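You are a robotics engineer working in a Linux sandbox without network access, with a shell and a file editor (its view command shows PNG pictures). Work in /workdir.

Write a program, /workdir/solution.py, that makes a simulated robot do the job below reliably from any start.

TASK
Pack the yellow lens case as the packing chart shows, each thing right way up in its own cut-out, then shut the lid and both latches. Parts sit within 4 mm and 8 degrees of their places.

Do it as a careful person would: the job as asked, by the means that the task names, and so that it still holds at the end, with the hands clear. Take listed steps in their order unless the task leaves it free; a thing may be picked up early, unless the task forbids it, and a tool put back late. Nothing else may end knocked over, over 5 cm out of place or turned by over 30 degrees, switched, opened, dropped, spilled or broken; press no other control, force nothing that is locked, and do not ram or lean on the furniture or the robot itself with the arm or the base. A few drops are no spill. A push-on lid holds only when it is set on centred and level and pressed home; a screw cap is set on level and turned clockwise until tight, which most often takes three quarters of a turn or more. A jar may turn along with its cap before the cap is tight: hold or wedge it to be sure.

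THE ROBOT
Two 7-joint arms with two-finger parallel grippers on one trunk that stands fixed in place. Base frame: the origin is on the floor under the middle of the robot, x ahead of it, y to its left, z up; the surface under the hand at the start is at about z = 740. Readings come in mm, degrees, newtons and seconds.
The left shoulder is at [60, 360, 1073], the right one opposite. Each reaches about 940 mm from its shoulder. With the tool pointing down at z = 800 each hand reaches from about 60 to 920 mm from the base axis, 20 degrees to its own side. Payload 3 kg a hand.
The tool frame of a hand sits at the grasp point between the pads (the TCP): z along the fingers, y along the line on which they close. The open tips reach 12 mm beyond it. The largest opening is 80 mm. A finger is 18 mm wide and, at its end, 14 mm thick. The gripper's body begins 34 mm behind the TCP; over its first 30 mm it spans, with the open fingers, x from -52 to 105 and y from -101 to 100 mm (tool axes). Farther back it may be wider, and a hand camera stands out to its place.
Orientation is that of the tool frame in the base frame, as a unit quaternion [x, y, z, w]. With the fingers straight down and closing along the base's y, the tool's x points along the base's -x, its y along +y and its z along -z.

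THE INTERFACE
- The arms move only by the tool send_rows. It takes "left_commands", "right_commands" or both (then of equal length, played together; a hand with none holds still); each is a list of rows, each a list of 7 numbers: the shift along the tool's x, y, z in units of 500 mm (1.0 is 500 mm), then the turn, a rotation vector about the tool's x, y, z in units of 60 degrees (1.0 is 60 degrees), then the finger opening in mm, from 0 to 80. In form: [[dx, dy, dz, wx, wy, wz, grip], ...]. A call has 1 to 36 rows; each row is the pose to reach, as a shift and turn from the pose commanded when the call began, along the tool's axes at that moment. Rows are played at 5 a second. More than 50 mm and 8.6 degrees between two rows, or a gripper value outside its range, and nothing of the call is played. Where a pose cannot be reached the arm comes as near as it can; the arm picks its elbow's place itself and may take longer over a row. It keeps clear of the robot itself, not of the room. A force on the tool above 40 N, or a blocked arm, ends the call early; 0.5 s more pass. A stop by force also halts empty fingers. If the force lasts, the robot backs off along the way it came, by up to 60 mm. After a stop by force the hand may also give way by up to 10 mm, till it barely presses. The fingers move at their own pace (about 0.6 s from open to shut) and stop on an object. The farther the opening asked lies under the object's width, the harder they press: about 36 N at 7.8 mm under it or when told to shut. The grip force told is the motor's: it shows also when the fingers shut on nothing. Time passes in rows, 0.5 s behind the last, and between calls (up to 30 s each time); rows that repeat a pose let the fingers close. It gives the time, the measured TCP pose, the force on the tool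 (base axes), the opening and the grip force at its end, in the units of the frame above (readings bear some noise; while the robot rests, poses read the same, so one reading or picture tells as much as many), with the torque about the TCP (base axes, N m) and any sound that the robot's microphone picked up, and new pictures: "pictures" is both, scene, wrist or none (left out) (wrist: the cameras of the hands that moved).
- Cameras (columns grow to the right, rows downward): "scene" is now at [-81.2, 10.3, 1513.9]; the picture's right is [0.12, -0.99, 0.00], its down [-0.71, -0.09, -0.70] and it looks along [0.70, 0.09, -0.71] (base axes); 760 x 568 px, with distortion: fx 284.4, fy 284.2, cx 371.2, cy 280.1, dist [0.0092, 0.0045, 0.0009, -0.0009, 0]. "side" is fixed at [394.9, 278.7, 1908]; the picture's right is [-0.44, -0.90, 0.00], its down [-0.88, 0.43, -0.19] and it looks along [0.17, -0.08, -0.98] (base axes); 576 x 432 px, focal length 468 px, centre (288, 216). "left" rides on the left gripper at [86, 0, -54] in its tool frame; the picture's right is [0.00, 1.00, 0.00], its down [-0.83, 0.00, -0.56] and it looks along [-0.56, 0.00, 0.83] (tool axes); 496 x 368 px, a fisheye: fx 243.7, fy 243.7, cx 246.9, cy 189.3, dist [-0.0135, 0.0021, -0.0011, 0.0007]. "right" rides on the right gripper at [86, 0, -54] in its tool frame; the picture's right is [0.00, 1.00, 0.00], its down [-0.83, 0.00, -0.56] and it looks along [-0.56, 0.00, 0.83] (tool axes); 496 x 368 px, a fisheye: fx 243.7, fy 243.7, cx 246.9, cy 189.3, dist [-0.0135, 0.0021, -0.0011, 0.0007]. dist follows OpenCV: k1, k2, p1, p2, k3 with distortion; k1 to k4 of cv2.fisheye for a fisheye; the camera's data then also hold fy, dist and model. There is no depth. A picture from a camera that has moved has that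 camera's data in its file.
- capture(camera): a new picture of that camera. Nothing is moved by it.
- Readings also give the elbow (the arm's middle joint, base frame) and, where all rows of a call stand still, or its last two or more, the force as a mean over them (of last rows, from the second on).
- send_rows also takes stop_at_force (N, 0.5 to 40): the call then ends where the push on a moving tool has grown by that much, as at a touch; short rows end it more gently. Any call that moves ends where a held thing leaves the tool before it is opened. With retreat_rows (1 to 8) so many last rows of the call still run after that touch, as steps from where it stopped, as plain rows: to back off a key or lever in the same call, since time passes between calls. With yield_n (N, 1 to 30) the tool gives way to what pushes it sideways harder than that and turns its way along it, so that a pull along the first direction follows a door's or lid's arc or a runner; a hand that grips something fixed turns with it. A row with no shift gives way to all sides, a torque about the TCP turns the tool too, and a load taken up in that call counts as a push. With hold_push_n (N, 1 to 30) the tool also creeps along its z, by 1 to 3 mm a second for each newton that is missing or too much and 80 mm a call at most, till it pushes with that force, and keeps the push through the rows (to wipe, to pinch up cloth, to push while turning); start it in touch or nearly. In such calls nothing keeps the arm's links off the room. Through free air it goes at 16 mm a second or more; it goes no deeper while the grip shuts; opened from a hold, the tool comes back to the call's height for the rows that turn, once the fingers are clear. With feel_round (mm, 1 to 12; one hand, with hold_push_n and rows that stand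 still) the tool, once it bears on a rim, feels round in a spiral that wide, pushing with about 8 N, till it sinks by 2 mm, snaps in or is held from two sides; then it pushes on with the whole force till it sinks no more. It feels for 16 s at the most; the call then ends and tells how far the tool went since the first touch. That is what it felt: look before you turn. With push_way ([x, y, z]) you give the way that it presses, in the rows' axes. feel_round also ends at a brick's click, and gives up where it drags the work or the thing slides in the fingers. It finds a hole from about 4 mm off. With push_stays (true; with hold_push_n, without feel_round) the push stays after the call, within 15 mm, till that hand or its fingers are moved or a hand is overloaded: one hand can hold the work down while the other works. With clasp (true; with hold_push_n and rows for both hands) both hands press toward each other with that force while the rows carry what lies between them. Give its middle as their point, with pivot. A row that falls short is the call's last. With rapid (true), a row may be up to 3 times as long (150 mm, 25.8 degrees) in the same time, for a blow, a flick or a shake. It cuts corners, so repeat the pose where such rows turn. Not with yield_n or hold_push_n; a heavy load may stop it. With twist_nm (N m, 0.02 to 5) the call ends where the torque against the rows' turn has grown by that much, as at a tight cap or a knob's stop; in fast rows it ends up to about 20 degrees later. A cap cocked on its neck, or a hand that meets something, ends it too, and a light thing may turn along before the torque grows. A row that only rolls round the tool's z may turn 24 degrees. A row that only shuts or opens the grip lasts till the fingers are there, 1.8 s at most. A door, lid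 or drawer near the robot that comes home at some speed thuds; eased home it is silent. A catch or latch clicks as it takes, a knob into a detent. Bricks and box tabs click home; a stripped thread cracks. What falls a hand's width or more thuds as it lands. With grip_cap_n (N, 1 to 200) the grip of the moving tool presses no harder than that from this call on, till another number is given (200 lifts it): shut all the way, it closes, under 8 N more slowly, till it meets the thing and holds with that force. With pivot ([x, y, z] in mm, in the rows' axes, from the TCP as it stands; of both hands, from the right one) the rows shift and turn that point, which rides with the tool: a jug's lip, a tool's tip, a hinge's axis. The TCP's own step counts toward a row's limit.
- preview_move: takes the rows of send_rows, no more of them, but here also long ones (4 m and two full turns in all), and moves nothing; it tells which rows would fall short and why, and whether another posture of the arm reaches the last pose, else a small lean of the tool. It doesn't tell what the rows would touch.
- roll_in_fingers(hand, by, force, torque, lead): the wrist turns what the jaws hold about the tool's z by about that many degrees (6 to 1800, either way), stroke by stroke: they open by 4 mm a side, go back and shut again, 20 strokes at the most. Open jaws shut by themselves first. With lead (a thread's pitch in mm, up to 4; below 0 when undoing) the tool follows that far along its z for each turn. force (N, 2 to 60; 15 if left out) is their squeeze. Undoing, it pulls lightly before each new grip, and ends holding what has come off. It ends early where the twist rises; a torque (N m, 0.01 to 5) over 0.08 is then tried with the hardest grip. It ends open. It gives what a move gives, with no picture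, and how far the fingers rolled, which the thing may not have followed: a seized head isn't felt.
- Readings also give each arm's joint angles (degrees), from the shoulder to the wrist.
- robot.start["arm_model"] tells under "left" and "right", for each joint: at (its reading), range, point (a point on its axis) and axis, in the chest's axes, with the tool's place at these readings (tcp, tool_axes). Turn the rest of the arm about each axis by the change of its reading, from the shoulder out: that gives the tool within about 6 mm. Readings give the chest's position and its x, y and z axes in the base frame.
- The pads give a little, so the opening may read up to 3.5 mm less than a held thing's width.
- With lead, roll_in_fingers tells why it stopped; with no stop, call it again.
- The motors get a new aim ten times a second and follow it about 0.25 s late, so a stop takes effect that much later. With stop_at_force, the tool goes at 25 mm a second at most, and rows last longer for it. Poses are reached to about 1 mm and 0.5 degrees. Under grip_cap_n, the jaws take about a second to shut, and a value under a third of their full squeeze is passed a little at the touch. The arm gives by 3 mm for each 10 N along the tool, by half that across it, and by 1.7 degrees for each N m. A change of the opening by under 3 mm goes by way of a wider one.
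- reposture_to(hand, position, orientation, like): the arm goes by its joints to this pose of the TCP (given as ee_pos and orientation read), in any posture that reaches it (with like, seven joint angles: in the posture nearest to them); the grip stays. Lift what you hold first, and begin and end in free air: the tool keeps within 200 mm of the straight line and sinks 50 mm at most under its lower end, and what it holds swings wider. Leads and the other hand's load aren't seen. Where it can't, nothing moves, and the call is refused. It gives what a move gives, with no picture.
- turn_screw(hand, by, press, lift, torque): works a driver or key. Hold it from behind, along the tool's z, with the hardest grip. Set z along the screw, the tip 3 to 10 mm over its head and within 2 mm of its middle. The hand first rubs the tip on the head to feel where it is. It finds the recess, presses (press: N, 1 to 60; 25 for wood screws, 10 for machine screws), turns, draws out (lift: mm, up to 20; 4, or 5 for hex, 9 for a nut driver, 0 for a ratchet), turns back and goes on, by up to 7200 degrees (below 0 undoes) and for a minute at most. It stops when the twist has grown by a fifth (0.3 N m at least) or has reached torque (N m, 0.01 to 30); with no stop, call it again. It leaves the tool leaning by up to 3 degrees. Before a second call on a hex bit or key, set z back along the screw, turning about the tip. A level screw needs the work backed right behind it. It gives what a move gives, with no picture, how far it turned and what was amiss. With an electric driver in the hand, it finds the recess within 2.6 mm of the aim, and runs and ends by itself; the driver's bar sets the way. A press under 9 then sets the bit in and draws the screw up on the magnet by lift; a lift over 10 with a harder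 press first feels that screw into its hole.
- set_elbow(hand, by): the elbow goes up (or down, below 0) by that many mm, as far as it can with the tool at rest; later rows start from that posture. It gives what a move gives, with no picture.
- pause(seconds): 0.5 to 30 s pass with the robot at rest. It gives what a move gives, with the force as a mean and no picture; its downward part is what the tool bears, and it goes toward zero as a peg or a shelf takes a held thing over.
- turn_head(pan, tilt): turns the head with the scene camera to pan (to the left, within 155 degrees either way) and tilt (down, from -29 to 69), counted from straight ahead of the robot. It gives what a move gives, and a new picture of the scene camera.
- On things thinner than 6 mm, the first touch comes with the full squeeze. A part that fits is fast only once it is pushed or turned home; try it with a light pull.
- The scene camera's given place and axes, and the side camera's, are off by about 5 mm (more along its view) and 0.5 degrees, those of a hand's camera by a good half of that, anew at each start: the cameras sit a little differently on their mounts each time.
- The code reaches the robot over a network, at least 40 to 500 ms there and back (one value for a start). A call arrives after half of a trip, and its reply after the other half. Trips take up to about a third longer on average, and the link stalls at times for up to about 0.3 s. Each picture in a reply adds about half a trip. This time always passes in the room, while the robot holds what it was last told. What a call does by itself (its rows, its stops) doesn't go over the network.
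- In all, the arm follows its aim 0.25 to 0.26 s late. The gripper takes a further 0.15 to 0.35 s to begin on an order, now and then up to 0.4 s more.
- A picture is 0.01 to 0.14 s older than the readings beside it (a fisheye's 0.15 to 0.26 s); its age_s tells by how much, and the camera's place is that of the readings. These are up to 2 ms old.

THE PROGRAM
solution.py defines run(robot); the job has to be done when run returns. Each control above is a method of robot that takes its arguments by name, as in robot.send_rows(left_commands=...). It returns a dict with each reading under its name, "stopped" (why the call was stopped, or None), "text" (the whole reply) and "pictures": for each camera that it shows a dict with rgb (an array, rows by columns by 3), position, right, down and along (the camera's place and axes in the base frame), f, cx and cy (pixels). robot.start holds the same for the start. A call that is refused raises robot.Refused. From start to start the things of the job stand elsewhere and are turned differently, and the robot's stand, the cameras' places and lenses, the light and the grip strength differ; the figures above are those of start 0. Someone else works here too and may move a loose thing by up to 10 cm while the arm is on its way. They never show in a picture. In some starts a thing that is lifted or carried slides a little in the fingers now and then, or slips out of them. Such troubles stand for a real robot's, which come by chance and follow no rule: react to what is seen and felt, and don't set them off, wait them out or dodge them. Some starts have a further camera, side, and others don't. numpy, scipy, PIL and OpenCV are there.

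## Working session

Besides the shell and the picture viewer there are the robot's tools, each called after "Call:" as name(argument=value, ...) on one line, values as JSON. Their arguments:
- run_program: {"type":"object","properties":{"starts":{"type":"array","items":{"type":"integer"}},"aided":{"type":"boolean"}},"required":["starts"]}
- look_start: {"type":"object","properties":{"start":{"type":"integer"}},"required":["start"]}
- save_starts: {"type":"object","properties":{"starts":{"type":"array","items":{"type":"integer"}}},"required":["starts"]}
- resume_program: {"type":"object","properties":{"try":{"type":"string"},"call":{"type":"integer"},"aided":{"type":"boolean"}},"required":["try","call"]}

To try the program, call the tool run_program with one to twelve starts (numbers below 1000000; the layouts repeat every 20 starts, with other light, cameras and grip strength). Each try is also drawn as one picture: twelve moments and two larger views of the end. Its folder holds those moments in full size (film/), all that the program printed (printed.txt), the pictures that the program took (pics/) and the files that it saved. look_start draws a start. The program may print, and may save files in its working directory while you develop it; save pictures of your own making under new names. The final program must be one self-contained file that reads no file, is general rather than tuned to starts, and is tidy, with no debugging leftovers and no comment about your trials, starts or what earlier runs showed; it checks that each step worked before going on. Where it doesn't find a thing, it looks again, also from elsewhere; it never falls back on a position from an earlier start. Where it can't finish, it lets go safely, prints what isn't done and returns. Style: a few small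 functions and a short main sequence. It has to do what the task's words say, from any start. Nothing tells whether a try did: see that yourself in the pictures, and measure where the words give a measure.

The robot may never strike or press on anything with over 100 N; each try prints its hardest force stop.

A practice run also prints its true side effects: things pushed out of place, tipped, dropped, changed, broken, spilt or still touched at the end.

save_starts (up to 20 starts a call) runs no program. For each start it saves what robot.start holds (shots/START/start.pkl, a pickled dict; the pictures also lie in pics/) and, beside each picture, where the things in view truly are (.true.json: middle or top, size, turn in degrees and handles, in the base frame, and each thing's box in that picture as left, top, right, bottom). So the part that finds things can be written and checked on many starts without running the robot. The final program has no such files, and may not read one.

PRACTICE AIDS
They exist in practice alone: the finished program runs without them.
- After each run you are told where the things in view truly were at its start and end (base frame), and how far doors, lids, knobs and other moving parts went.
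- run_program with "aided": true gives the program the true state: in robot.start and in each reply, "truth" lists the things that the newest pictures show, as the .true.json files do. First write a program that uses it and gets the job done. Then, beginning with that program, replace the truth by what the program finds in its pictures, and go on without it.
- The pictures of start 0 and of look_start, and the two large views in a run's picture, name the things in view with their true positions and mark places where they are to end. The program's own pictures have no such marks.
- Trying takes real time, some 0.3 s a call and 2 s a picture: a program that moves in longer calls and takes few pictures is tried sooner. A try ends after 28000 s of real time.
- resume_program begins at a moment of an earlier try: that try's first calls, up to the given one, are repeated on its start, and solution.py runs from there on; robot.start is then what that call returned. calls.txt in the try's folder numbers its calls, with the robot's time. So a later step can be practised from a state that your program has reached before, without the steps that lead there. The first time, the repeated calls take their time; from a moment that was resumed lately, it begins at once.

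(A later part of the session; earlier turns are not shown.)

```bash
cd /workdir && sed -n 900,1360p solution.py
```

```text
        if quality > 0.5 and (distance(pose, self.case) > 1.5 or abs(yaw_of(pose) - yaw_of(self.case)) > 0.7):
            self.case = pose
        return quality

    def read_latches(self, views):
        """A latch that is up shows dark against the lid's front."""
        poses = np.array([self.case @ latch_frame(side, 0) @ frame((-2, 0, 34)) for side in LATCH_PIVOTS])
        self.latched = {side for side, score in zip(LATCH_PIVOTS, likeness(LATCH, poses, views)[0]) if score > 0.35}

    def find_board(self, views):
        poses = scattered(BOARD_REST, apply(self.table, grid((150, -450, 0), (450, 450), 15)), range(-20, 21, 10))
        pose, quality = search(BOARD, poses, views, self.solids(), step=12)
        self.board = pose if quality > 0.3 else None

    def seating(self, thing, views):
        """How well the thing shows to be right way up in its cut-out, or 0 if it is not."""
        seat, solids = self.seat(thing), self.solids(thing)
        pose, quality = follow(thing.shape, seat, views, solids, (2, 2, 6, 2, 2, 3), reaches=(6, 3, 1))
        in_place = (np.abs(pose - seat)[:3, 3] < (4.5, 4.5, 9)).all() and angle_between(pose, seat) < 7
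        return quality * (quality > 0.45 and in_place and lettering_fit(thing.shape, pose, views, solids, 0.7) >= 0)

    def candidates(self, thing, views, spots, faces, step):
        """The thing with its middle at those spots where its colour shows, with each face's turn and each yaw."""
        solids = self.solids(thing)
        for colour, within in ((thing.colour, 18), (PALE, 36))[:2 if thing.colour == DARK else 1]:
            spots = spots[sum(view.votes(colour, within, spots, solids) for view in views) > 0]
        poses = [scattered(face, spots, thing.shape.yaws(face, step)) for face in faces]
        return np.random.default_rng(0).permutation(np.vstack(poses))[:40000]

    def find_resting(self, thing, views, face, near=None):
        """Searches the table, or just near a pose, for a thing with that face's turn. Gives pose and quality."""
        spots = apply(self.table, grid((*TABLE_LOW[:2], thing.shape.resting(face)[2, 3]), TABLE_HIGH, 8))
        if near is not None:
            spots = spots[np.linalg.norm(spots[:, :2] - near[:2, 3], axis=1) < 40]
        flips = [UPRIGHT] if abs(face[2, 2]) > 0.9 or thing.shape.lettering is not None else [UPRIGHT, UPSIDE_DOWN]
        room = self.room_for(thing)
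        poses = self.candidates(thing, views, spots[room(spots[:, None])], [face], 15)
        return search(thing.shape, poses, views, self.solids(thing), flips=flips, room=room)

    def find_standing(self, views):
        """Searches for the missing things as they stand upright, twice as they hide one another."""
        for thing in 2 * sorted(self.missing(), key=lambda t: (t.colour == DARK, -t.shape.size[1])):
            if thing.pose is None:
                pose, quality = self.find_resting(thing, views, UPRIGHT)
                thing.pose = pose if quality > 0.45 else None

    def find_leaning(self, thing, views, faces, on_case, near=None):
        """Searches on the case or round it, or just near a pose, for a thing at any slant. Gives pose and quality."""
        shape, room = on_case and thing.shape.on_dark or thing.shape, self.room_for(thing, on_case)
        around, reach = (self.case, np.array([150, 190])) if near is None else (near, np.array([24, 24]))
        spots = np.vstack([grid((*(around[:2, 3] - reach), self.case[2, 3] + up), around[:2, 3] + reach, 12)
                           for up in (range(54, 125, 14) if on_case else range(18, 75, 14))])
        poses = self.candidates(thing, views, spots[room(spots[:, None])], faces, 30)
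        found = [search(shape, poses, views, self.solids(thing), ANY_WAY, tries=8, flips=[UPRIGHT, UPSIDE_DOWN],
                        room=room, backdrop=self.backdrop if on_case else None)]
        last = thing.lost_at if near is None else near
        if last is not None and room(apply(last[None], shape.core))[0]:
            found.append(follow(shape, last, views, self.solids(thing), ANY_WAY))
        return max(found, key=lambda pair: pair[1])

    def find_anyhow(self, thing, views, least, near=None):
        """Searches for a thing that may lie any way up on the table, or on the case, or lean on something."""
        faces = FACES[:3 if thing.shape.round else 4]
        found = [self.find_resting(thing, views, face, near) for face in faces]
        for on_case in (True, False):
            if max(quality for _, quality in found) < 0.72:
                pose, quality = self.find_leaning(thing, views, faces + LEANING[:2 * len(faces) - 4], on_case, near)
                found.append((pose, quality - (0 if on_case else 0.05)))
        pose, quality = max(found, key=lambda pair: pair[1])
        thing.pose = read_top(thing.shape, pose, views, self.solids(thing)) if quality > least else None

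    def follow_things(self, views):
        """Refits the loose things that show well, and forgets the places that they have left.
        A thing that has been looked for before is not given up so readily."""
        for thing in self.found():
            shape, solids = self.looks(thing), self.solids(thing)
            (score,), (seen,) = likeness(shape, thing.pose[None], views, solids)
            if seen > 0.12:
                pose, quality = follow(shape, thing.pose, views, solids)
                if quality > 0.55:
                    thing.pose = pose
                elif score < 0.55 / (1 + thing.setbacks):
                    thing.lose()
                    thing.setbacks += 1


# ---------------------------------------------------------------------------------- planning

HOVER = 112
STANDING_TILTS = (0, 10, -10, 20, -20, 30, -30, 45, 60)
LYING_TILTS = (0, 30, 45, -45, 60, -60, 75, 90, 120, 135, 150, 180)


@dataclass
class Way:
    """The tool's poses from a thing's place up into free air, and the fingers' opening there."""
    cost: float
    keys: list
    opening: float


@dataclass
class Plan:
    cost: float
    arm: Arm
    load: Load
    pick: Way
    place: Way
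    places: list


def grasps(thing):
    """Ways to hold a thing, as (cost, width, the tool's pose in the thing's frame), plainest first.
    After a setback the order is stirred, so that the same grasp is not tried again and again."""
    shape, upright, found = thing.shape, thing.is_upright(), {}
    body, stir = Solids(shape.solids(UPRIGHT)), np.random.default_rng(thing.setbacks)
    sides = [UPRIGHT] + [frame(turn=Z * 90)] * (not shape.round) + [FLAT] * (not upright)
    for side in sides:
        along, across, height = np.abs(side[:3, :3].T) @ shape.size
        tilts = STANDING_TILTS if upright else LYING_TILTS
        hold = height - 3 if side is FLAT else thing.hold
        middle = max(14, min(hold, height / 2 + 8))
        levels = (hold, middle) if upright else (middle, hold - 3, height - middle, 7 if shape.round else 12)
        if shape.round and side is FLAT:
            tilts, levels = (0,), (height / 2, middle)
        reach = 0 if shape.round else max(along / 2 - 10, 0 if upright else 17 - along / 2)
        shifts, backs = reach * np.array([0, -0.5, 0.5, -1, 1]), (0,) if upright else (0, 6)
        for tilt, level, shift, back in itertools.product(tilts if across < 77 else (), levels, shifts, backs):
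            grasp = side @ tool((shift, 0, level - height / 2), 0, tilt) @ frame(-back * Z)
            if body.gaps(apply(grasp, PALM[:, :3])[None], PALM[:, 3]).min() > 0:
                cost = (abs(tilt) / 5 + abs(level - levels[0]) / 2 + abs(shift) / 2) / (1 if upright else 4) + back / 2
                cost += (side is not UPRIGHT) * across / 6 + stir.uniform(0, min(12, 5 * thing.setbacks))
                found[id(side), tilt, level, shift, back] = cost, across, grasp
    return sorted(found.values(), key=lambda option: option[0])


def stays_clear(gaps, margin):
    """Whether the gaps along a path keep this margin, or at least as much as they begin with."""
    gaps = np.maximum(gaps, -5)
    return (gaps > np.minimum(gaps[:, :1] - 0.5, margin)).all()


def best_way(scene, arm, load, poses, costs, openings, solids, limit, body=None):
    """The best of these poses for the tool to take or leave the load at, with a free way up from it.
    The open fingers have to pass round the body, if one is given."""
    best, points = None, load.points()
    easy, joints, _ = arm.posture(poses)
    costs = costs + np.abs(joints[:, 6] + 20) / 50 + np.abs(joints[:, 4]) / 30 + np.maximum(22 - joints[:, 5], 0) / 4
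    poses, costs = poses[easy & (costs < limit)], costs[easy & (costs < limit)]
    for extra, opening in enumerate(openings if len(poses) else ()):
        balls = arm.balls(poses, opening)
        gaps = solids.gaps(*balls).min(0)
        free = (gaps > 0.5) & (body is None or body.gaps(*balls).min(0) > -0.5)
        totals = costs + 3 * extra + 8 / (1 + np.maximum(gaps, 0) / 2)
        options = [(totals[k] + abs(slide) / 8, k, slide) for k in np.flatnonzero(free) for slide in (0, 45, -45)]
        for cost, k, slide in sorted(options)[:30]:
            if cost >= limit:
                break
            keys = [poses[k], shifted(poses[k], 3 * Z + slide * np.cross(poses[k, :3, 1], Z))][:2 if slide else 1]
            keys.append(shifted(keys[-1], Z * (scene.case[2, 3] + HOVER - apply(keys[-1], points)[:, 2].min())))
            path = arm.line(keys, 12)
            if (arm.posture(path)[0].all() and solids.gaps(*arm.balls(path, opening)).min() > 0.5
                    and stays_clear(solids.gaps(apply(path, points)), 2)
                    and stays_clear(Solids(load.solids(poses[k])).gaps(apply(path, PALM[:, :3]), PALM[:, 3]), -2)):
                best, limit = Way(cost, keys, opening), cost
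    return best


def release_poses(scene, load, places):
    """The tool's poses that have the load at one of the places or, with none, in its cut-out."""
    goals = np.array(places or [scene.seat(load.thing)])[:, None] @ load.thing.shape.spins
    return (goals @ inverse(load.held)).reshape(-1, 4, 4)


def way_down(scene, arm, load, places, solids, limit=60):
    """Where to let go of the load: at one of the places or, with none, in its cut-out as deep as the fingers allow."""
    poses = release_poses(scene, load, places)
    poses = poses[poses[:, 2, 2] < 0.1]
    if not len(poses):
        return None
    drops = [0] if places else [drop for drop in (0, 4, 9, 13) if load.thing.floor[2] + drop < FOAM]
    poses, drops = np.tile(poses, (len(drops), 1, 1)), np.repeat(drops, len(poses))
    poses[:, 2, 3] += drops
    return best_way(scene, arm, load, poses, drops / 2, [min(80, load.width + 6)], solids, limit)


def reach_across(scene, arm, pose):
    """A cost for reaching to the other arm's side of the table."""
    across = max(0, -arm.sign * (pose - scene.table)[1, 3])
    return across / 15 if across < 250 else np.inf


def approaches(thing, grasp, width):
    """The tool's poses for a grasp, and their costs. Where room is short, the hand may come in askew
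    or turned, so that the fingers bring the thing into line."""
    poses = thing.pose @ thing.shape.spins @ grasp
    askews = (0, 8, -8, 40, -40)[:5 if not thing.shape.round and 0.45 < abs(poses[0, 2, 1]) < 0.85 else 3]
    costs = np.repeat(np.abs(askews)**0.5 * 2.5, len(poses))
    poses = np.vstack([poses @ frame(turn=X * askew) for askew in askews])
    kept = (np.abs(poses[:, 2, 1]) < 0.6) & (poses[:, 2, 2] < -0.3)
    poses, costs = poses[kept], (costs + 6 * (1 + poses[:, 2, 2]) + 30 * np.abs(poses[:, 2, 1]))[kept]
    if not thing.is_upright() and width < 62:
        turned = np.vstack([frame(turn=Z * yaw) @ poses for yaw in (0, 20, -20)])
        turned[:, :, 3] = np.tile(poses[:, :, 3], (3, 1))
        poses, costs = turned, np.r_[costs, costs + 12, costs + 12]
    return poses, costs


def plan_move(scene, thing, places, arms, limit=60, like=None):
    """The best arm and grasp to take the thing to one of the places or, with none, to its cut-out.
    If it can, it keeps to a pose like the given one."""
    best, solids, body = None, scene.obstacles(thing), Solids(thing.shape.solids(thing.pose))
    for cost, width, grasp in grasps(thing):
        if cost >= limit:
            break
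        poses, costs = approaches(thing, grasp, width)
        costs += 0 if like is None else 3 * (np.abs(poses - like)[:, :3, :3].max((1, 2)) > 0.12)
        load, openings = Load(thing, inverse(grasp), width), [min(80, width + 22), min(80, width + 10)]
        for arm in arms if len(poses) else ():
            base = cost + reach_across(scene, arm, thing.pose)
            pick = best_way(scene, arm, load, poses, costs, openings, solids, limit - base, body)
            place = pick and way_down(scene, arm, load, places, solids, limit - base - pick.cost)
            if place:
                limit = base + pick.cost + place.cost
                best = Plan(limit, arm, load, pick, place, places)
    return best


def free_spots(scene, thing, near):
    """Spots on the table with room round them, best first."""
    spots = apply(scene.table, grid((-140, -400, 0), (60, 400), 40))
    room = Solids(scene.solids(thing)).gaps((spots + 55 * Z)[:, None] + np.array([0 * Z, -30 * Z])).min(0)
    return spots[np.argsort(np.linalg.norm(spots - (near + scene.case)[:3, 3] / 2, axis=1) / 4 - np.minimum(room, 130))]


def free_places(scene, arms, thing, face, onward, near):
    """A few free places on the table, with that face's turn, from which the thing can go straight to one of the
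    onward places or, with none, to its cut-out."""
    places, stood = [], thing.pose
    for spot in free_spots(scene, thing, near)[:12]:
        for pose in scattered(thing.shape.resting(face), [spot], thing.shape.yaws(face, 45)):
            thing.pose = pose
            places += [pose] if plan_move(scene, thing, onward, arms, 25 if face is UPRIGHT else 40) else []
        if len(places) >= 6:
            break
    thing.pose = stood
    return places


def restand_planners(scene, arms, thing):
    """Planners for bringing a thing to a free place: upright, or else as few quarter turns from it as can be."""
    onward, faces = [], [UPRIGHT, ON_EDGE, FLAT][:1 if thing.is_upright() else 2 if thing.shape.round else 3]
    for face in faces + [UPSIDE_DOWN] * int(thing.pose[2, 2] < -0.5):
        places = free_places(scene, arms, thing, face, onward, thing.pose)
        onward = onward + places
        if places:
            yield partial(plan_move, scene, thing, places)


def dragged(pose, spot, stroke):
    """The shift and turn of a thing that is drawn along by a spot on its top, so that its far end trails."""
    lever = (spot - pose[:3, 3]) * (1, 1, 0)
    angle = np.arctan2(np.cross(lever, stroke)[2], lever @ stroke)
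    rest = 2 * np.arctan(np.tan(angle / 2) * np.exp(-np.linalg.norm(stroke) * np.linalg.norm(lever) / 2500))
    return frame(spot + stroke, Z * np.degrees(angle - rest)) @ frame(-spot)


def drag_options(scene, thing, arms):
    """Strokes for a thing as (merit, spot on its top, stroke, the thing's motion). The merit is in the room,
    the reach and the free grasps at the end. A round thing that lies slides along its axis, but rolls across
    it for a short way only."""
    points, axis = apply(thing.pose, thing.shape.surface), unit((thing.pose[:3, 2] + 1e-3) * (1, 1, 0))
    top, solids = points[points[:, 2] > points[:, 2].max() - 2], Solids(scene.solids(thing))
    chance = np.random.default_rng(thing.setbacks)
    palms = apply(np.vstack([approaches(thing, grasp, width)[0] for _, width, grasp in grasps(thing)]), PALM[:, :3])
    palms = chance.permutation(palms[(palms[..., 2] - PALM[:, 3]).min(1) > scene.case[2, 3]])[:100]
    ways = spokes(16, 0) @ np.array([axis, np.cross(Z, axis), Z])
    for way, length in itertools.product(ways, (30, 60, 100, 150, 220)):
        stroke = way * length
        roll = (stroke - dot(stroke, axis) * axis) * (thing.shape.round and abs(thing.pose[2, 2]) < 0.7)
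        farthest = {(top @ side).argmax() for side in (way, np.cross(Z, way), np.cross(way, Z))}
        ends = [0.25 * top.mean(0) + 0.75 * top[k] for k in farthest]
        for spot in [top.mean(0) - roll / 4] + ends * (not thing.shape.round) if np.linalg.norm(roll) < 31 else ():
            motion = dragged(thing.pose, spot, stroke - roll / 2)
            end = apply(motion, thing.pose[:3, 3])
            x, y, _ = apply(inverse(scene.table), end)
            room = solids.gaps(end + np.array([[0 * Z, 30 * Z, 60 * Z]])).min()
            free = (solids.gaps(apply(motion, palms.reshape(-1, 3)).reshape(palms.shape), PALM[:, 3]).min(0) > 0).sum()
            reach = min(np.linalg.norm(end - arm.shoulder) for arm in arms)
            outside = max((-140 - x) / 2, abs(y) - 400, reach - 860, 0)
            merit = min(room, 120) / 2 + 10 * free**0.5 - length / 8 - outside
            if x > -180:
                yield merit + chance.uniform(0, 2 * thing.setbacks), spot, stroke, motion


def plan_drag(scene, thing, arms, limit=60):
    """An arm and the tool's poses for a stroke that draws a hemmed-in thing by its top into the open."""
    solids, points = scene.obstacles(thing), apply(thing.pose, thing.shape.surface)
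    for _, spot, stroke, motion in sorted(drag_options(scene, thing, arms), key=lambda option: -option[0])[:120]:
        gaps = solids.gaps(points + np.linspace(0, 1, 15)[:, None, None] * (apply(motion, points) - points)).clip(-5)
        if not (gaps > np.minimum(gaps[:, :1] - 1, 3)).all():
            continue
        tilts = [tilt for tilt in (0, -20, 20, -40, 40) if abs(tilt) < limit]
        nearest_first = arms[::1 if (spot + stroke)[1] > scene.table[1, 3] else -1]
        for tilt, arm, yaw in itertools.product(tilts, nearest_first, range(0, 360, 15)):
            start = tool(spot, yaw, tilt) @ frame(-12 * Z)
            keys = [scene.at_height(start, HOVER + 40), start, shifted(start, stroke)]
            keys.append(scene.at_height(keys[-1], HOVER + 40))
            if (reach_across(scene, arm, keys[2]) < 20 and arm.posture(np.array(keys))[0].all()
                    and solids.gaps(*arm.balls(arm.line(keys, 15), 0)).min() > 1):
                return arm, keys
    return None


def detour(scene, pose, height, front=1e3, side=1e3):
    """The pose raised to this height, and then drawn back to these bounds ahead of the case and beside it."""
    raised, (x, y, _) = scene.at_height(pose, max(height, scene.height(pose))), (pose - scene.case)[:3, 3]
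    return raised, shifted(raised, (min(0, front - x), np.clip(y, -side, side) - y, 0))


def fault(arm, keys, solids):
    """How far a way through these key poses comes too near to the solids or leaves the arm's easy reach."""
    path = arm.line(keys, 25)
    gaps = solids.gaps(*arm.balls(path, arm.reading("grip_width")))
    if arm.load:
        gaps = np.minimum(gaps, solids.gaps(apply(path, arm.load.points())))
    ends, least = gaps[:, [0, -1]].min(1) - 2, gaps.min(1)
    easy, joints, _ = arm.posture(path)
    return ((np.minimum(ends, 23) - least).clip(0).max() + 10 * (np.minimum(ends, 2) - least).clip(0).max()
            + (~easy).sum() / 2 + 5 * (joints[:, 3] < 32).sum())


def route(scene, arm, goal, solids):
    """Key poses of a free way to the goal: straight, over the top, round the front or away from the wall,
    and if need be with a step aside at both ends."""
    def aside(pose):
        steps = [shifted(pose, 60 * way) for way in spokes(8, 0)]
        return min(steps, key=lambda step: fault(arm, [pose, step, detour(scene, step, 340)[0]], solids))

    def ways(start, end):
        just_over = max(scene.height(start), scene.height(end)) + 12
        for bounds in itertools.product((0, just_over, 230, 340), (1e3, 0, -110), (1e3, 330)):
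            keys = [arm.aim, start, *detour(scene, start, *bounds), *detour(scene, end, *bounds)[::-1], end, goal]
            yield [key for key, last in zip(keys, [None] + keys) if last is None or not np.allclose(key, last)]

    def cost(keys):
        return 30 * fault(arm, keys, solids) + len(arm.line(keys, 25, 90)) + 3 * len(keys)

    keys = [arm.aim, goal]
    if fault(arm, keys, solids):
        keys = min(ways(arm.aim, goal), key=cost)
    if fault(arm, keys, solids) > 10:
        start, end = aside(arm.aim), aside(goal)
        keys = min([keys, *ways(start, goal), *ways(arm.aim, end), *ways(start, end)], key=cost)
    if fault(arm, keys, solids) > 20:
        raise Trouble(f"no free way for the {arm.side} arm")
    return keys[1:] or [goal]


# ----------------------------------------------------------------------------------- looking

# Tool poses of the left hand for pictures, as (place, yaw, tilt) in the case's frame; the right one's are mirrored.
CASE_VIEWS = (((-40, 20, 200), 0, 10), ((-40, 30, 190), -110, 25), ((-50, 0, 200), 45, -5))
TABLE_VIEWS = ((((-20, 320, 310), 0, 15), ((160, 220, 320), -120, 0)),
               (((-90, 60, 260), 0, 25), ((110, 400, 320), -60, 20)),
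               (((260, 130, 330), -90, 15), ((-110, 330, 220), 30, 20)))
FRONT_VIEWS = (((-130, 0, 200), 0, 0),)


class Job:
    """The robot's two arms at work in the scene."""

    def __init__(self, robot):
        self.robot, self.scene = robot, Scene()
        self.arms = [Arm(robot, "left"), Arm(robot, "right")]
        self.busy = set(self.arms)

    def other(self, arm):
        return self.arms[arm is self.arms[0]]

    def handiest(self):
        return sorted(self.arms, key=lambda arm: arm not in self.busy)

    def nearest(self, pose):
        return self.arms[int((pose - self.scene.table)[1, 3] < 0)]

    def set_table(self, pose):
        """The table lies round the case's first place, and each arm rests beside it."""
        self.scene.table = self.scene.case = pose
        for arm in self.arms:
            arm.rest = tool((arm.shoulder[0] + 360, pose[1, 3] + arm.sign * 420, pose[2, 3] + 330))
            self.other(arm).fence = np.linspace(arm.shoulder, arm.rest[:3, 3], 6)[:, :2]

    def park(self, arm):
        if arm in self.busy:
            arm.swing(route(self.scene, arm, arm.rest, self.scene.obstacles()))
            self.busy.discard(arm)

    def travel(self, arm, goal):
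        if not self.scene.holder:
            self.park(self.other(arm))
        self.busy.add(arm)
        arm.swing(route(self.scene, arm, goal, self.scene.obstacles()))

    def look_from(self, arm, poses):
        """A picture from the first of these poses that is free and in reach, as a list of one or none."""
        solids = self.scene.obstacles()
        for opening in (arm.reading("grip_width"), 80):
            if len(poses):
                poses = poses[arm.posture(poses)[0] & (solids.gaps(*arm.balls(poses, opening)).min(0) > 8)]
        if not len(poses):
            return []
        self.travel(arm, poses[0])
        if not arm.load and arm.opening < 45:
            arm.grip(80)
        view = arm.look()
        view.blinds += arm.load.solids(arm.pose()) if arm.load else []
        return [view]

    def tour(self, arm, stops):
        """Pictures from these stops, or from as near to them as the arm comes."""
        views = []
        for (x, y, z), yaw, tilt in stops:
            pose = self.scene.case @ tool((x, arm.sign * y, z), arm.sign * yaw, tilt)
            outward = unit((pose[:3, 3] - arm.shoulder) * (1, 1, 0))
            views += self.look_from(arm, np.array([shifted(pose, outward * by + Z * up) for up in (0, 80)
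                                                   for by in sorted(range(-200, 201, 20), key=abs)]))
        return views

    def look_round(self, pose, distances):
        """Pictures of a spot from those sides from which nothing hides it."""
        arm, views = self.nearest(pose), []
        for yaw in (70, 0, -70, -140):
            poses = np.array([tool(pose[:3, 3], arm.sign * (yaw + turn), tilt) @ frame(-Z * back) for back in distances
                              for turn in (0, 25, -25) for tilt in (0, -15, 15, -30, 30)])
            hidden = Solids(self.scene.solids()).hide(apply(poses, CAMERA[None])[:, 0], pose[:3, 3])
            views += self.look_from(arm, poses[~hidden])
        return views


def find_case(job):
    """Finds the case roughly, then from close by, which also corrects the hand cameras' mounts. Gives the pictures."""
    scene = job.scene
    views = [View(picture, np.zeros(6)) for picture in job.robot.start["pictures"].values()]
    pans = [0, 25, -25]
    while not scene.find_case(views):
        if not pans:
            raise Trouble("the case is not to be seen")
        views = [View(job.robot.turn_head(pan=pans.pop(0), tilt=50)["pictures"]["scene"], np.zeros(6))]
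    job.set_table(scene.case)
    for arm in job.arms:
        arm.move(scene.at_height(arm.aim, max(340, scene.height(arm.aim))))
    for _ in range(3):
        views = [view for arm in job.handiest() for view in job.tour(arm, CASE_VIEWS)]
        for arm in job.arms:
            arm.mount[:] = 0
        scene.find_case(views)
        pose, quality = follow(CASE, scene.case, views, slack=(10, 10, 0.2, 1e-3, 1e-3, 5),
                               reaches=(8, 4, 2, 1, 1), calibrate=True)
        if quality > 0.6:
            job.set_table(pose)
```

```bash
cd /workdir && sed -n 1360,1820p solution.py
```

```text
            job.set_table(pose)
            return views
    raise Trouble("the case does not show clearly")


def check_case(job):
    """Looks at the case from close by, and finds it anew if it or its lid has moved. Gives the pictures."""
    scene = job.scene
    views = job.tour(job.handiest()[0], CASE_VIEWS if scene.lid else FRONT_VIEWS)
    if scene.follow_case(views) < 0.5:
        views += job.tour(job.handiest()[0], FRONT_VIEWS if scene.lid else CASE_VIEWS)
        before = scene.case, scene.lid
        if not scene.find_case(views) or scene.follow_case(views) < 0.45:
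            scene.case, scene.lid = before
            raise Trouble("the case does not show clearly")
    return views


def survey(job, views):
    """Looks over the table, from more and more places, till the chart and all things are found."""
    scene = job.scene
    for stops in TABLE_VIEWS:
        views += [view for arm in job.handiest() for view in job.tour(arm, stops)]
        if scene.board is None:
            scene.find_board(views)
        scene.find_standing(views)
        if not scene.missing() and scene.board is not None:
            return


def examine(job, thing, least):
    """Finds out from close by just how a thing lies, which may be in its cut-out. Gives the pictures."""
    scene, seat = job.scene, job.scene.seat(thing)
    views = job.look_round(thing.pose, (140, 200, 280))
    if not views:
        thing.pose = None
        return []
    seating = distance(thing.pose, seat) < 30 and scene.seating(thing, views)
    scene.find_anyhow(thing, views, max(least, seating + 0.1), thing.pose)
    if seating and (thing.pose is None or thing.pose[2, 2] > 0.98):
        thing.pose, thing.packed = seat, True
    return views


def locate(job):
    """Looks for the things that have been moved or have fallen: where they were lost, on the case, then all over
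    the table. What is not found is put off till the other things are out of the way."""
    scene = job.scene
    spots = [thing.lost_at for thing in scene.missing() if thing.lost_at is not None]
    views = (job.look_round(scene.at_height(spots[0], 30), (240, 310, 180)) if spots else []) + check_case(job)
    scene.follow_things(views)
    for stops in ((), *TABLE_VIEWS):
        if not scene.missing() or not scene.lid:
            return
        views += [view for arm in job.handiest() for view in job.tour(arm, stops)]
        for thing in scene.missing():
            if scene.seating(thing, views):
                thing.pose = scene.seat(thing)
            else:
                scene.find_anyhow(thing, views, 0.35)
            if thing.pose is not None:
                views += examine(job, thing, 0.45 if stops is TABLE_VIEWS[-1] else 0.56)
    lost = scene.missing()
    for thing in lost:
        thing.put_off = True
    if lost:
        raise Trouble("not found: " + ", ".join(thing.name for thing in lost))


# ----------------------------------------------------------------------------------- packing

def close_in(scene, arm, thing, path):
    """Follows the path toward a thing and makes sure, as far as it shows, that it is still there."""
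    touched = arm.send(path, stop_at_force=4) and distance(arm.pose(), path[-1]) > 4
    shape, views = scene.looks(thing), [arm.look()]
    solids = scene.solids(thing, foam=RIM if scene.height(thing.pose) > RIM else FOAM)
    pose, quality = follow(shape, thing.pose, views, solids, (4, 4, 1e-3, 1e-3, 1e-3, 5), reaches=(4, 2, 1))
    if not touched and quality > 0.25 and distance(pose, thing.pose) < 5:
        thing.pose = pose
    elif touched or thing.setbacks < 2 and likeness(shape, thing.pose[None], views, solids)[1][0] > 0.05:
        thing.lose()
        raise Trouble(f"the {thing.name} is not where it was")


def take(job, plan):
    """Grips the thing and lifts it. Gives the way down that suits the grasp."""
    scene, arm, thing = job.scene, plan.arm, plan.load.thing
    job.travel(arm, plan.pick.keys[-1])
    scene.follow_things([arm.look()])
    plan = not scene.missing() and plan_move(scene, thing, plan.places, [arm], plan.cost + 15, plan.pick.keys[0])
    if not plan:
        raise Trouble(f"things have moved near the {thing.name}")
    keys, grasp = plan.pick.keys, inverse(thing.pose) @ plan.pick.keys[0]
    if angle_between(arm.aim, keys[-1]) > 8 or distance(arm.aim, keys[-1]) > 8:
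        job.travel(arm, keys[-1])
    arm.opening, arm.retreat = plan.pick.opening, keys[1:]
    path = arm.line([arm.aim, *keys[::-1]], 4, 2)[1:]
    close_in(scene, arm, thing, path[:-10])
    close_in(scene, arm, thing, thing.pose @ grasp @ inverse(keys[0]) @ path[-10:])
    arm.settle(thing.pose @ grasp, 1.5)
    width = arm.grip(0, grip_cap_n=30)
    aimed, span = thing.pose @ grasp, np.ptp(apply(inverse(grasp), thing.shape.surface)[:, 1])
    thing.lose()
    if not plan.load.width - 7 < width < max(span, plan.load.width) + 3:
        raise Trouble(f"the fingers did not close on the {thing.name}")
    arm.load = plan.load
    arm.load.held[[0, 2], 3] = (inverse(arm.pose()) @ aimed @ arm.load.held)[[0, 2], 3]
    arm.move(*keys[1:], step=20)
    arm.retreat = []
    if arm.reading("grip_width") > plan.load.width + 3:
        set_down(job, arm)
        raise Trouble(f"the {thing.name} sat askew in the fingers")
    return plan.place


def check_load(scene, arm):
    """Looks at the held thing, which may have slid along the pads or turned on them.
    Tells whether the case shows in its place."""
    load, view, hand = arm.load, arm.look(), arm.pose()
    if not arm.holds():
        raise Trouble(f"the {load.thing.name} has slipped out")
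    shape, pose = load.thing.shape, hand @ load.held
    sunk = follow(shape, pose, [view], (), (0.5, 0.5, 8, 0.5, 0.5, 0.5), axes=np.eye(3))
    turned = follow(shape, pose, [view], (), (8, 0.5, 8, 1, 15, 1), axes=hand[:3, :3])
    seen, quality = turned if sunk[1] < min(0.55, turned[1] - 0.15) else sunk
    if quality > 0.4 and (distance(seen, pose) > 2.5 or angle_between(seen, pose) > 2.5):
        load.held = inverse(hand) @ seen
    view.blinds += load.solids(hand)
    return scene.follow_case([view]) > 0.3


def lower(scene, arm, way, places):
    """Lowers the held thing into its cut-out or onto one of the places. Gives its pose there."""
    load, keys, brim = arm.load, way.keys, 0 if places else FOAM

    def foot(pose):
        return apply(pose, load.points())[:, 2].min() - scene.case[2, 3]

    planned = foot(keys[0])
    if arm.feel(*keys[-2:0:-1], shifted(keys[0], Z * (brim + 14 - planned))):
        raise Trouble(f"the {load.thing.name} did not come down freely")
    if not check_load(scene, arm) and not places:
        raise Trouble("the case is not where it was")
    goal = min(release_poses(scene, load, places),
               key=lambda pose: distance(pose, arm.aim) + angle_between(pose, arm.aim))
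    above = shifted(goal, Z * (brim + 4 - foot(goal)))
    arm.move(above)
    arm.settle(above)
    arm.feel(shifted(arm.aim, (goal - above)[:3, 3] - Z), force=4, step=3)
    if not places and arm.holds() and foot(arm.pose()) > min(planned + 4, FOAM - 3):
        arm.press([arm.aim] * 2, 6, feel_round=4)
    if not arm.holds() or foot(arm.pose()) > min(planned + 8, FOAM - 2):
        raise Trouble(f"the {load.thing.name} did not come to rest in its place")
    return goal @ load.held


def put(job, arm, way, places):
    """Carries the held thing to its cut-out or to one of the places, lets go of it there and checks how it stands."""
    scene, thing = job.scene, arm.load.thing
    job.travel(arm, way.keys[-1])
    arm.retreat = way.keys[-1:]
    pose = lower(scene, arm, way, places)
    arm.grip(way.opening)
    arm.load, thing.lost_at = None, pose
    arm.move(*[shifted(arm.aim, (key - way.keys[0])[:3, 3]) for key in way.keys[1:]], step=20)
    arm.retreat = []
    view = arm.look()
    if places:
        pose, quality = follow(thing.shape, pose, [view], scene.solids(thing))
        thing.pose = pose if quality > 0.55 else None
    else:
        thing.packed = True
        scene.follow_case([view])
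        thing.packed = scene.seating(thing, [view]) > 0


def carry(job, plan):
    try:
        put(job, plan.arm, take(job, plan), plan.places)
    except Trouble:
        plan.load.thing.setbacks += 1
        raise


def deliver(job, arm):
    """Goes on with a thing that is still in the hand: into its cut-out if that may yet work, else onto the table."""
    scene, load, thing = job.scene, arm.load, arm.load.thing
    thing.setbacks += 1
    check_load(scene, arm)
    check_case(job)
    way = thing.setbacks % 3 and way_down(scene, arm, load, [], scene.obstacles())
    places = [] if way else free_places(scene, job.arms, thing, UPRIGHT, [], arm.aim)
    way = way or places and way_down(scene, arm, load, places, scene.obstacles())
    if way:
        put(job, arm, way, places)
    else:
        set_down(job, arm)


def set_down(job, arm):
    """Lowers the held thing onto a free spot of the table, whichever way up it is, and lets go."""
    scene, thing = job.scene, arm.load.thing
    spots = free_spots(scene, thing, arm.aim)[:40]
    poses = np.array([shifted(arm.aim, spot + 180 * Z - arm.aim[:3, 3]) for spot in spots])
    with suppress(Trouble):
        job.travel(arm, poses[arm.posture(poses)[0].argmax()])
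    arm.retreat = [arm.aim]
    if arm.holds():
        arm.feel(scene.at_height(arm.aim, 0))
    thing.lost_at = arm.aim
    let_go(arm, min(80, arm.reading("grip_width") + 12))


def drag(job, thing, plan):
    """Presses lightly on a thing that is too hemmed in to be gripped, and draws it out."""
    arm, keys = plan
    job.travel(arm, keys[0])
    arm.grip(0)
    arm.retreat = keys[:1]
    thing.lose(keys[2])
    thing.setbacks += 1
    if arm.feel(shifted(keys[1], -5 * Z), force=2):
        arm.press(arm.line([arm.aim, shifted(arm.aim, (keys[2] - keys[1])[:3, 3])], 5)[1:], 4)
    arm.move(job.scene.at_height(arm.aim, HOVER + 30), step=20)
    arm.retreat = []


def with_lid_ajar(job, thing, planner, step):
    """One hand holds the lid ajar while the other one takes a step behind it. Tells whether there is a way."""
    scene, first = job.scene, job.nearest(thing.pose)
    for (angle, limit), worker in itertools.product(((40, 15), (26, 20), (14, 60)), (first, job.other(first))):
        with suppress(Trouble):
            holder, poses = arc(job, [job.other(worker)], tab_at, range(LID_OPEN, angle - 1, -2), HOLDING_TILTS)
            scene.lid, scene.holder = angle, holder.solids(poses[-1])
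            plan = planner([worker], limit)
            scene.lid, scene.holder = LID_OPEN, []
            if plan:
                break
    else:
        return False
    pinch(job, holder, poses[0], TAB_WIDTH)
    try:
        lead(holder, poses)
        scene.lid, scene.holder = angle, holder.solids(poses[-1])
        step(plan)
    finally:
        back_off(worker)
        job.park(worker)
        scene.lid, scene.holder = LID_OPEN, []
        lead(holder, poses[np.argmin([distance(pose, holder.aim) for pose in poses])::-1])
        let_go(holder, 80)
    check_case(job)
    return True


def attempt(job, thing, planners, step):
    """Takes the step with the first plan that is found, if need be with the lid ajar. Tells whether there was one."""
    tried = []
    for planner in planners:
        plan = planner(job.arms)
        if plan:
            step(plan)
            return True
        tried.append(planner)
    near_lid = (thing.pose - job.scene.case)[0, 3] > 50
    return near_lid and any(with_lid_ajar(job, thing, planner, step) for planner in tried)


def restand(job, thing):
    return attempt(job, thing, restand_planners(job.scene, job.arms, thing), partial(carry, job))


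def drag_clear(job, thing):
    planner = partial(plan_drag, job.scene, thing)
    return thing.setbacks < 15 and attempt(job, thing, [planner], partial(drag, job, thing))


def pack_next(job):
    """Packs the first thing that can go straight in; else brings one to a place from which it can.
    Whatever has fallen comes first, above all what lies on the case."""
    scene, things = job.scene, sorted(job.scene.found(), key=lambda thing: thing.setbacks // 3)
    on_case = [thing for thing in things if scene.height(thing.pose) > 50]
    fallen = [thing for thing in things if not thing.is_upright() and thing.setbacks < 3]
    for group in (on_case, fallen, things):
        for limit, thing in itertools.product((25, 40), group):
            plan = plan_move(scene, thing, [], job.arms, limit)
            if plan:
                return carry(job, plan)
        if any(restand(job, thing) for thing in group):
            return None
        if group is not fallen and any(drag_clear(job, thing) for thing in group):
            return None
        for thing in group:
            thing.setbacks += 3
    for thing in things:
        thing.lose()
    raise Trouble("no way to take: " + ", ".join(thing.name for thing in things))


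def pack(job):
    """Takes the next step in packing. Tells whether all things have been seen in their cut-outs."""
    scene, carriers = job.scene, [arm for arm in job.arms if arm.load]
    if carriers:
        deliver(job, carriers[0])
    elif not scene.lid:
        check_case(job)
        swing_lid(job, LID_OPEN)
    elif scene.missing():
        locate(job)
    elif scene.found():
        pack_next(job)
    else:
        views = check_case(job)
        for thing in scene.things:
            thing.put_off = False
            if thing.packed and scene.lid and not scene.seating(thing, views):
                thing.lose(scene.seat(thing))
        return not scene.loose()
    return False


# --------------------------------------------------------------------------- lid and latches

# The tool's tilts at the two ends of an arc, best first.
CLOSING_TILTS = ((-20, 0), (-20, 10), (-10, 10), (-30, 0), (-30, -10), (-40, -10))
HOLDING_TILTS = ((-20, -30), (-20, -20), (-30, -30), (-20, -10), *CLOSING_TILTS)
LATCH_TILTS = ((-20, -10), (-10, -10), (-10, -4))
TAB_WIDTH, LATCH_WIDTH = 60, 36


def tab_at(angle):
    return apply(lid_frame(angle), TAB)


def arc(job, arms, spot, angles, tilts):
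    """An arm and its poses for leading a spot, given in the case's frame for each angle, along its arc."""
    for ends, arm in itertools.product(tilts, arms):
        poses = np.array([job.scene.case @ tool(spot(angle), 0, tilt)
                          for angle, tilt in zip(angles, np.linspace(*ends, len(angles)))])
        if arm.posture(np.array([*poses, poses[0] @ frame(-40 * Z), poses[-1] @ frame(-40 * Z)]))[0].all():
            return arm, poses
    raise Trouble("the case is out of reach")


def pinch(job, arm, pose, width):
    """Takes a part of the case lightly between the pads, on which it can then turn."""
    job.travel(arm, pose @ frame(-40 * Z))
    arm.grip(width + 20)
    arm.retreat = [arm.aim]
    if arm.feel(pose):
        raise Trouble("the hand touched the case")
    arm.settle(pose, 1.2)
    if abs(arm.grip(0, grip_cap_n=15) - width) > 5:
        raise Trouble("the fingers missed")


def lead(arm, poses):
    """Follows an arc from wherever the aim stands at its first pose."""
    stop = arm.send([shifted(pose, (arm.aim - poses[0])[:3, 3]) for pose in [*poses[1:], poses[-1]]])
    arm.retreat = [arm.aim @ frame(-40 * Z)]
    if stop:
        raise Trouble(f"the {arm.side} arm stopped: {stop}")


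def let_go(arm, opening):
    arm.grip(opening)
    arm.load = None
    arm.move(*arm.retreat, step=15)
    arm.retreat = []


def swing_lid(job, end):
    """Leads the lid by its tab to one end of its way, unless it is there. It is eased down onto the rim."""
    if job.scene.lid != end:
        arm, poses = arc(job, job.handiest(), tab_at, range(LID_OPEN, -1, -2), CLOSING_TILTS)
        pinch(job, arm, poses[-1 if end else 0], TAB_WIDTH)
        lead(arm, poses[::-1] if end else poses[:-4])
        if not end:
            arm.feel(shifted(arm.aim, (poses[-1] - poses[-5])[:3, 3]), force=10, step=1.5)
        job.scene.lid = end
        let_go(arm, 80)


def shut_latch(job, side):
    """Leads a latch up till it takes."""
    arm, poses = arc(job, job.handiest(), lambda angle: apply(latch_frame(side, angle), np.array([-6, 0, 52])),
                     range(LATCH_OPEN, 1, -4), LATCH_TILTS)
    pinch(job, arm, poses[0], LATCH_WIDTH)
    lead(arm, poses)
    job.scene.latched.add(side)
    let_go(arm, LATCH_WIDTH + 10)


def shut(job):
    """Takes the next step in shutting the case. Tells whether the lid has been seen down with both latches up."""
    scene, views = job.scene, check_case(job)
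    if scene.lid:
        swing_lid(job, 0)
        return False
    scene.read_latches(views)
    still_open = [side for side in LATCH_PIVOTS if side not in scene.latched]
    if still_open:
        shut_latch(job, still_open[0])
    return not still_open


# -------------------------------------------------------------------------------------- main

def back_off(arm):
    """Ends a step that went wrong: draws the hand back, with the thing in it if it still has one."""
    if arm.load and not arm.holds():
        arm.load.thing.lost_at, arm.load = arm.pose(), None
    if arm.opening == 0 and not arm.load:
        arm.grip(min(80, arm.reading("grip_width") + 12))
    keys = [key for key in arm.retreat if key[2, 3] > arm.aim[2, 3] - 2]
    if keys:
        arm.send(arm.line([arm.aim, *keys], 15)[1:])
    arm.retreat = []


def repeat(job, step, patience):
    """Repeats a step till it tells that its work is done. Gives up when the same trouble comes up too often."""
    troubles = []
    for _ in range(25 * patience):
        try:
            if step(job):
                return True
        except (Trouble, job.robot.Refused, ValueError) as trouble:
            print(f"Setback: {trouble}.")
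            troubles.append(str(trouble))
            for arm in job.arms:
                back_off(arm)
            if troubles.count(troubles[-1]) > patience or len(troubles) > 6 * patience:
                break
    return False


def look_about(job):
    survey(job, find_case(job))
    return True


def clear_hands(job):
    for arm in job.handiest() if job.scene.table is not None else ():
        if arm.load:
            set_down(job, arm)
        job.park(arm)
    return True


def run(robot):
    job = Job(robot)
    done = repeat(job, look_about, 1) and repeat(job, pack, 4) and repeat(job, shut, 2)
    repeat(job, clear_hands, 2)
    if done:
        print("The case is packed, and its lid and both latches are shut.")
    else:
        print("Not done:", *[f"packing the {thing.name};" for thing in job.scene.loose()],
              "shutting the lid and the latches." if job.scene.lid else "shutting both latches.")
```

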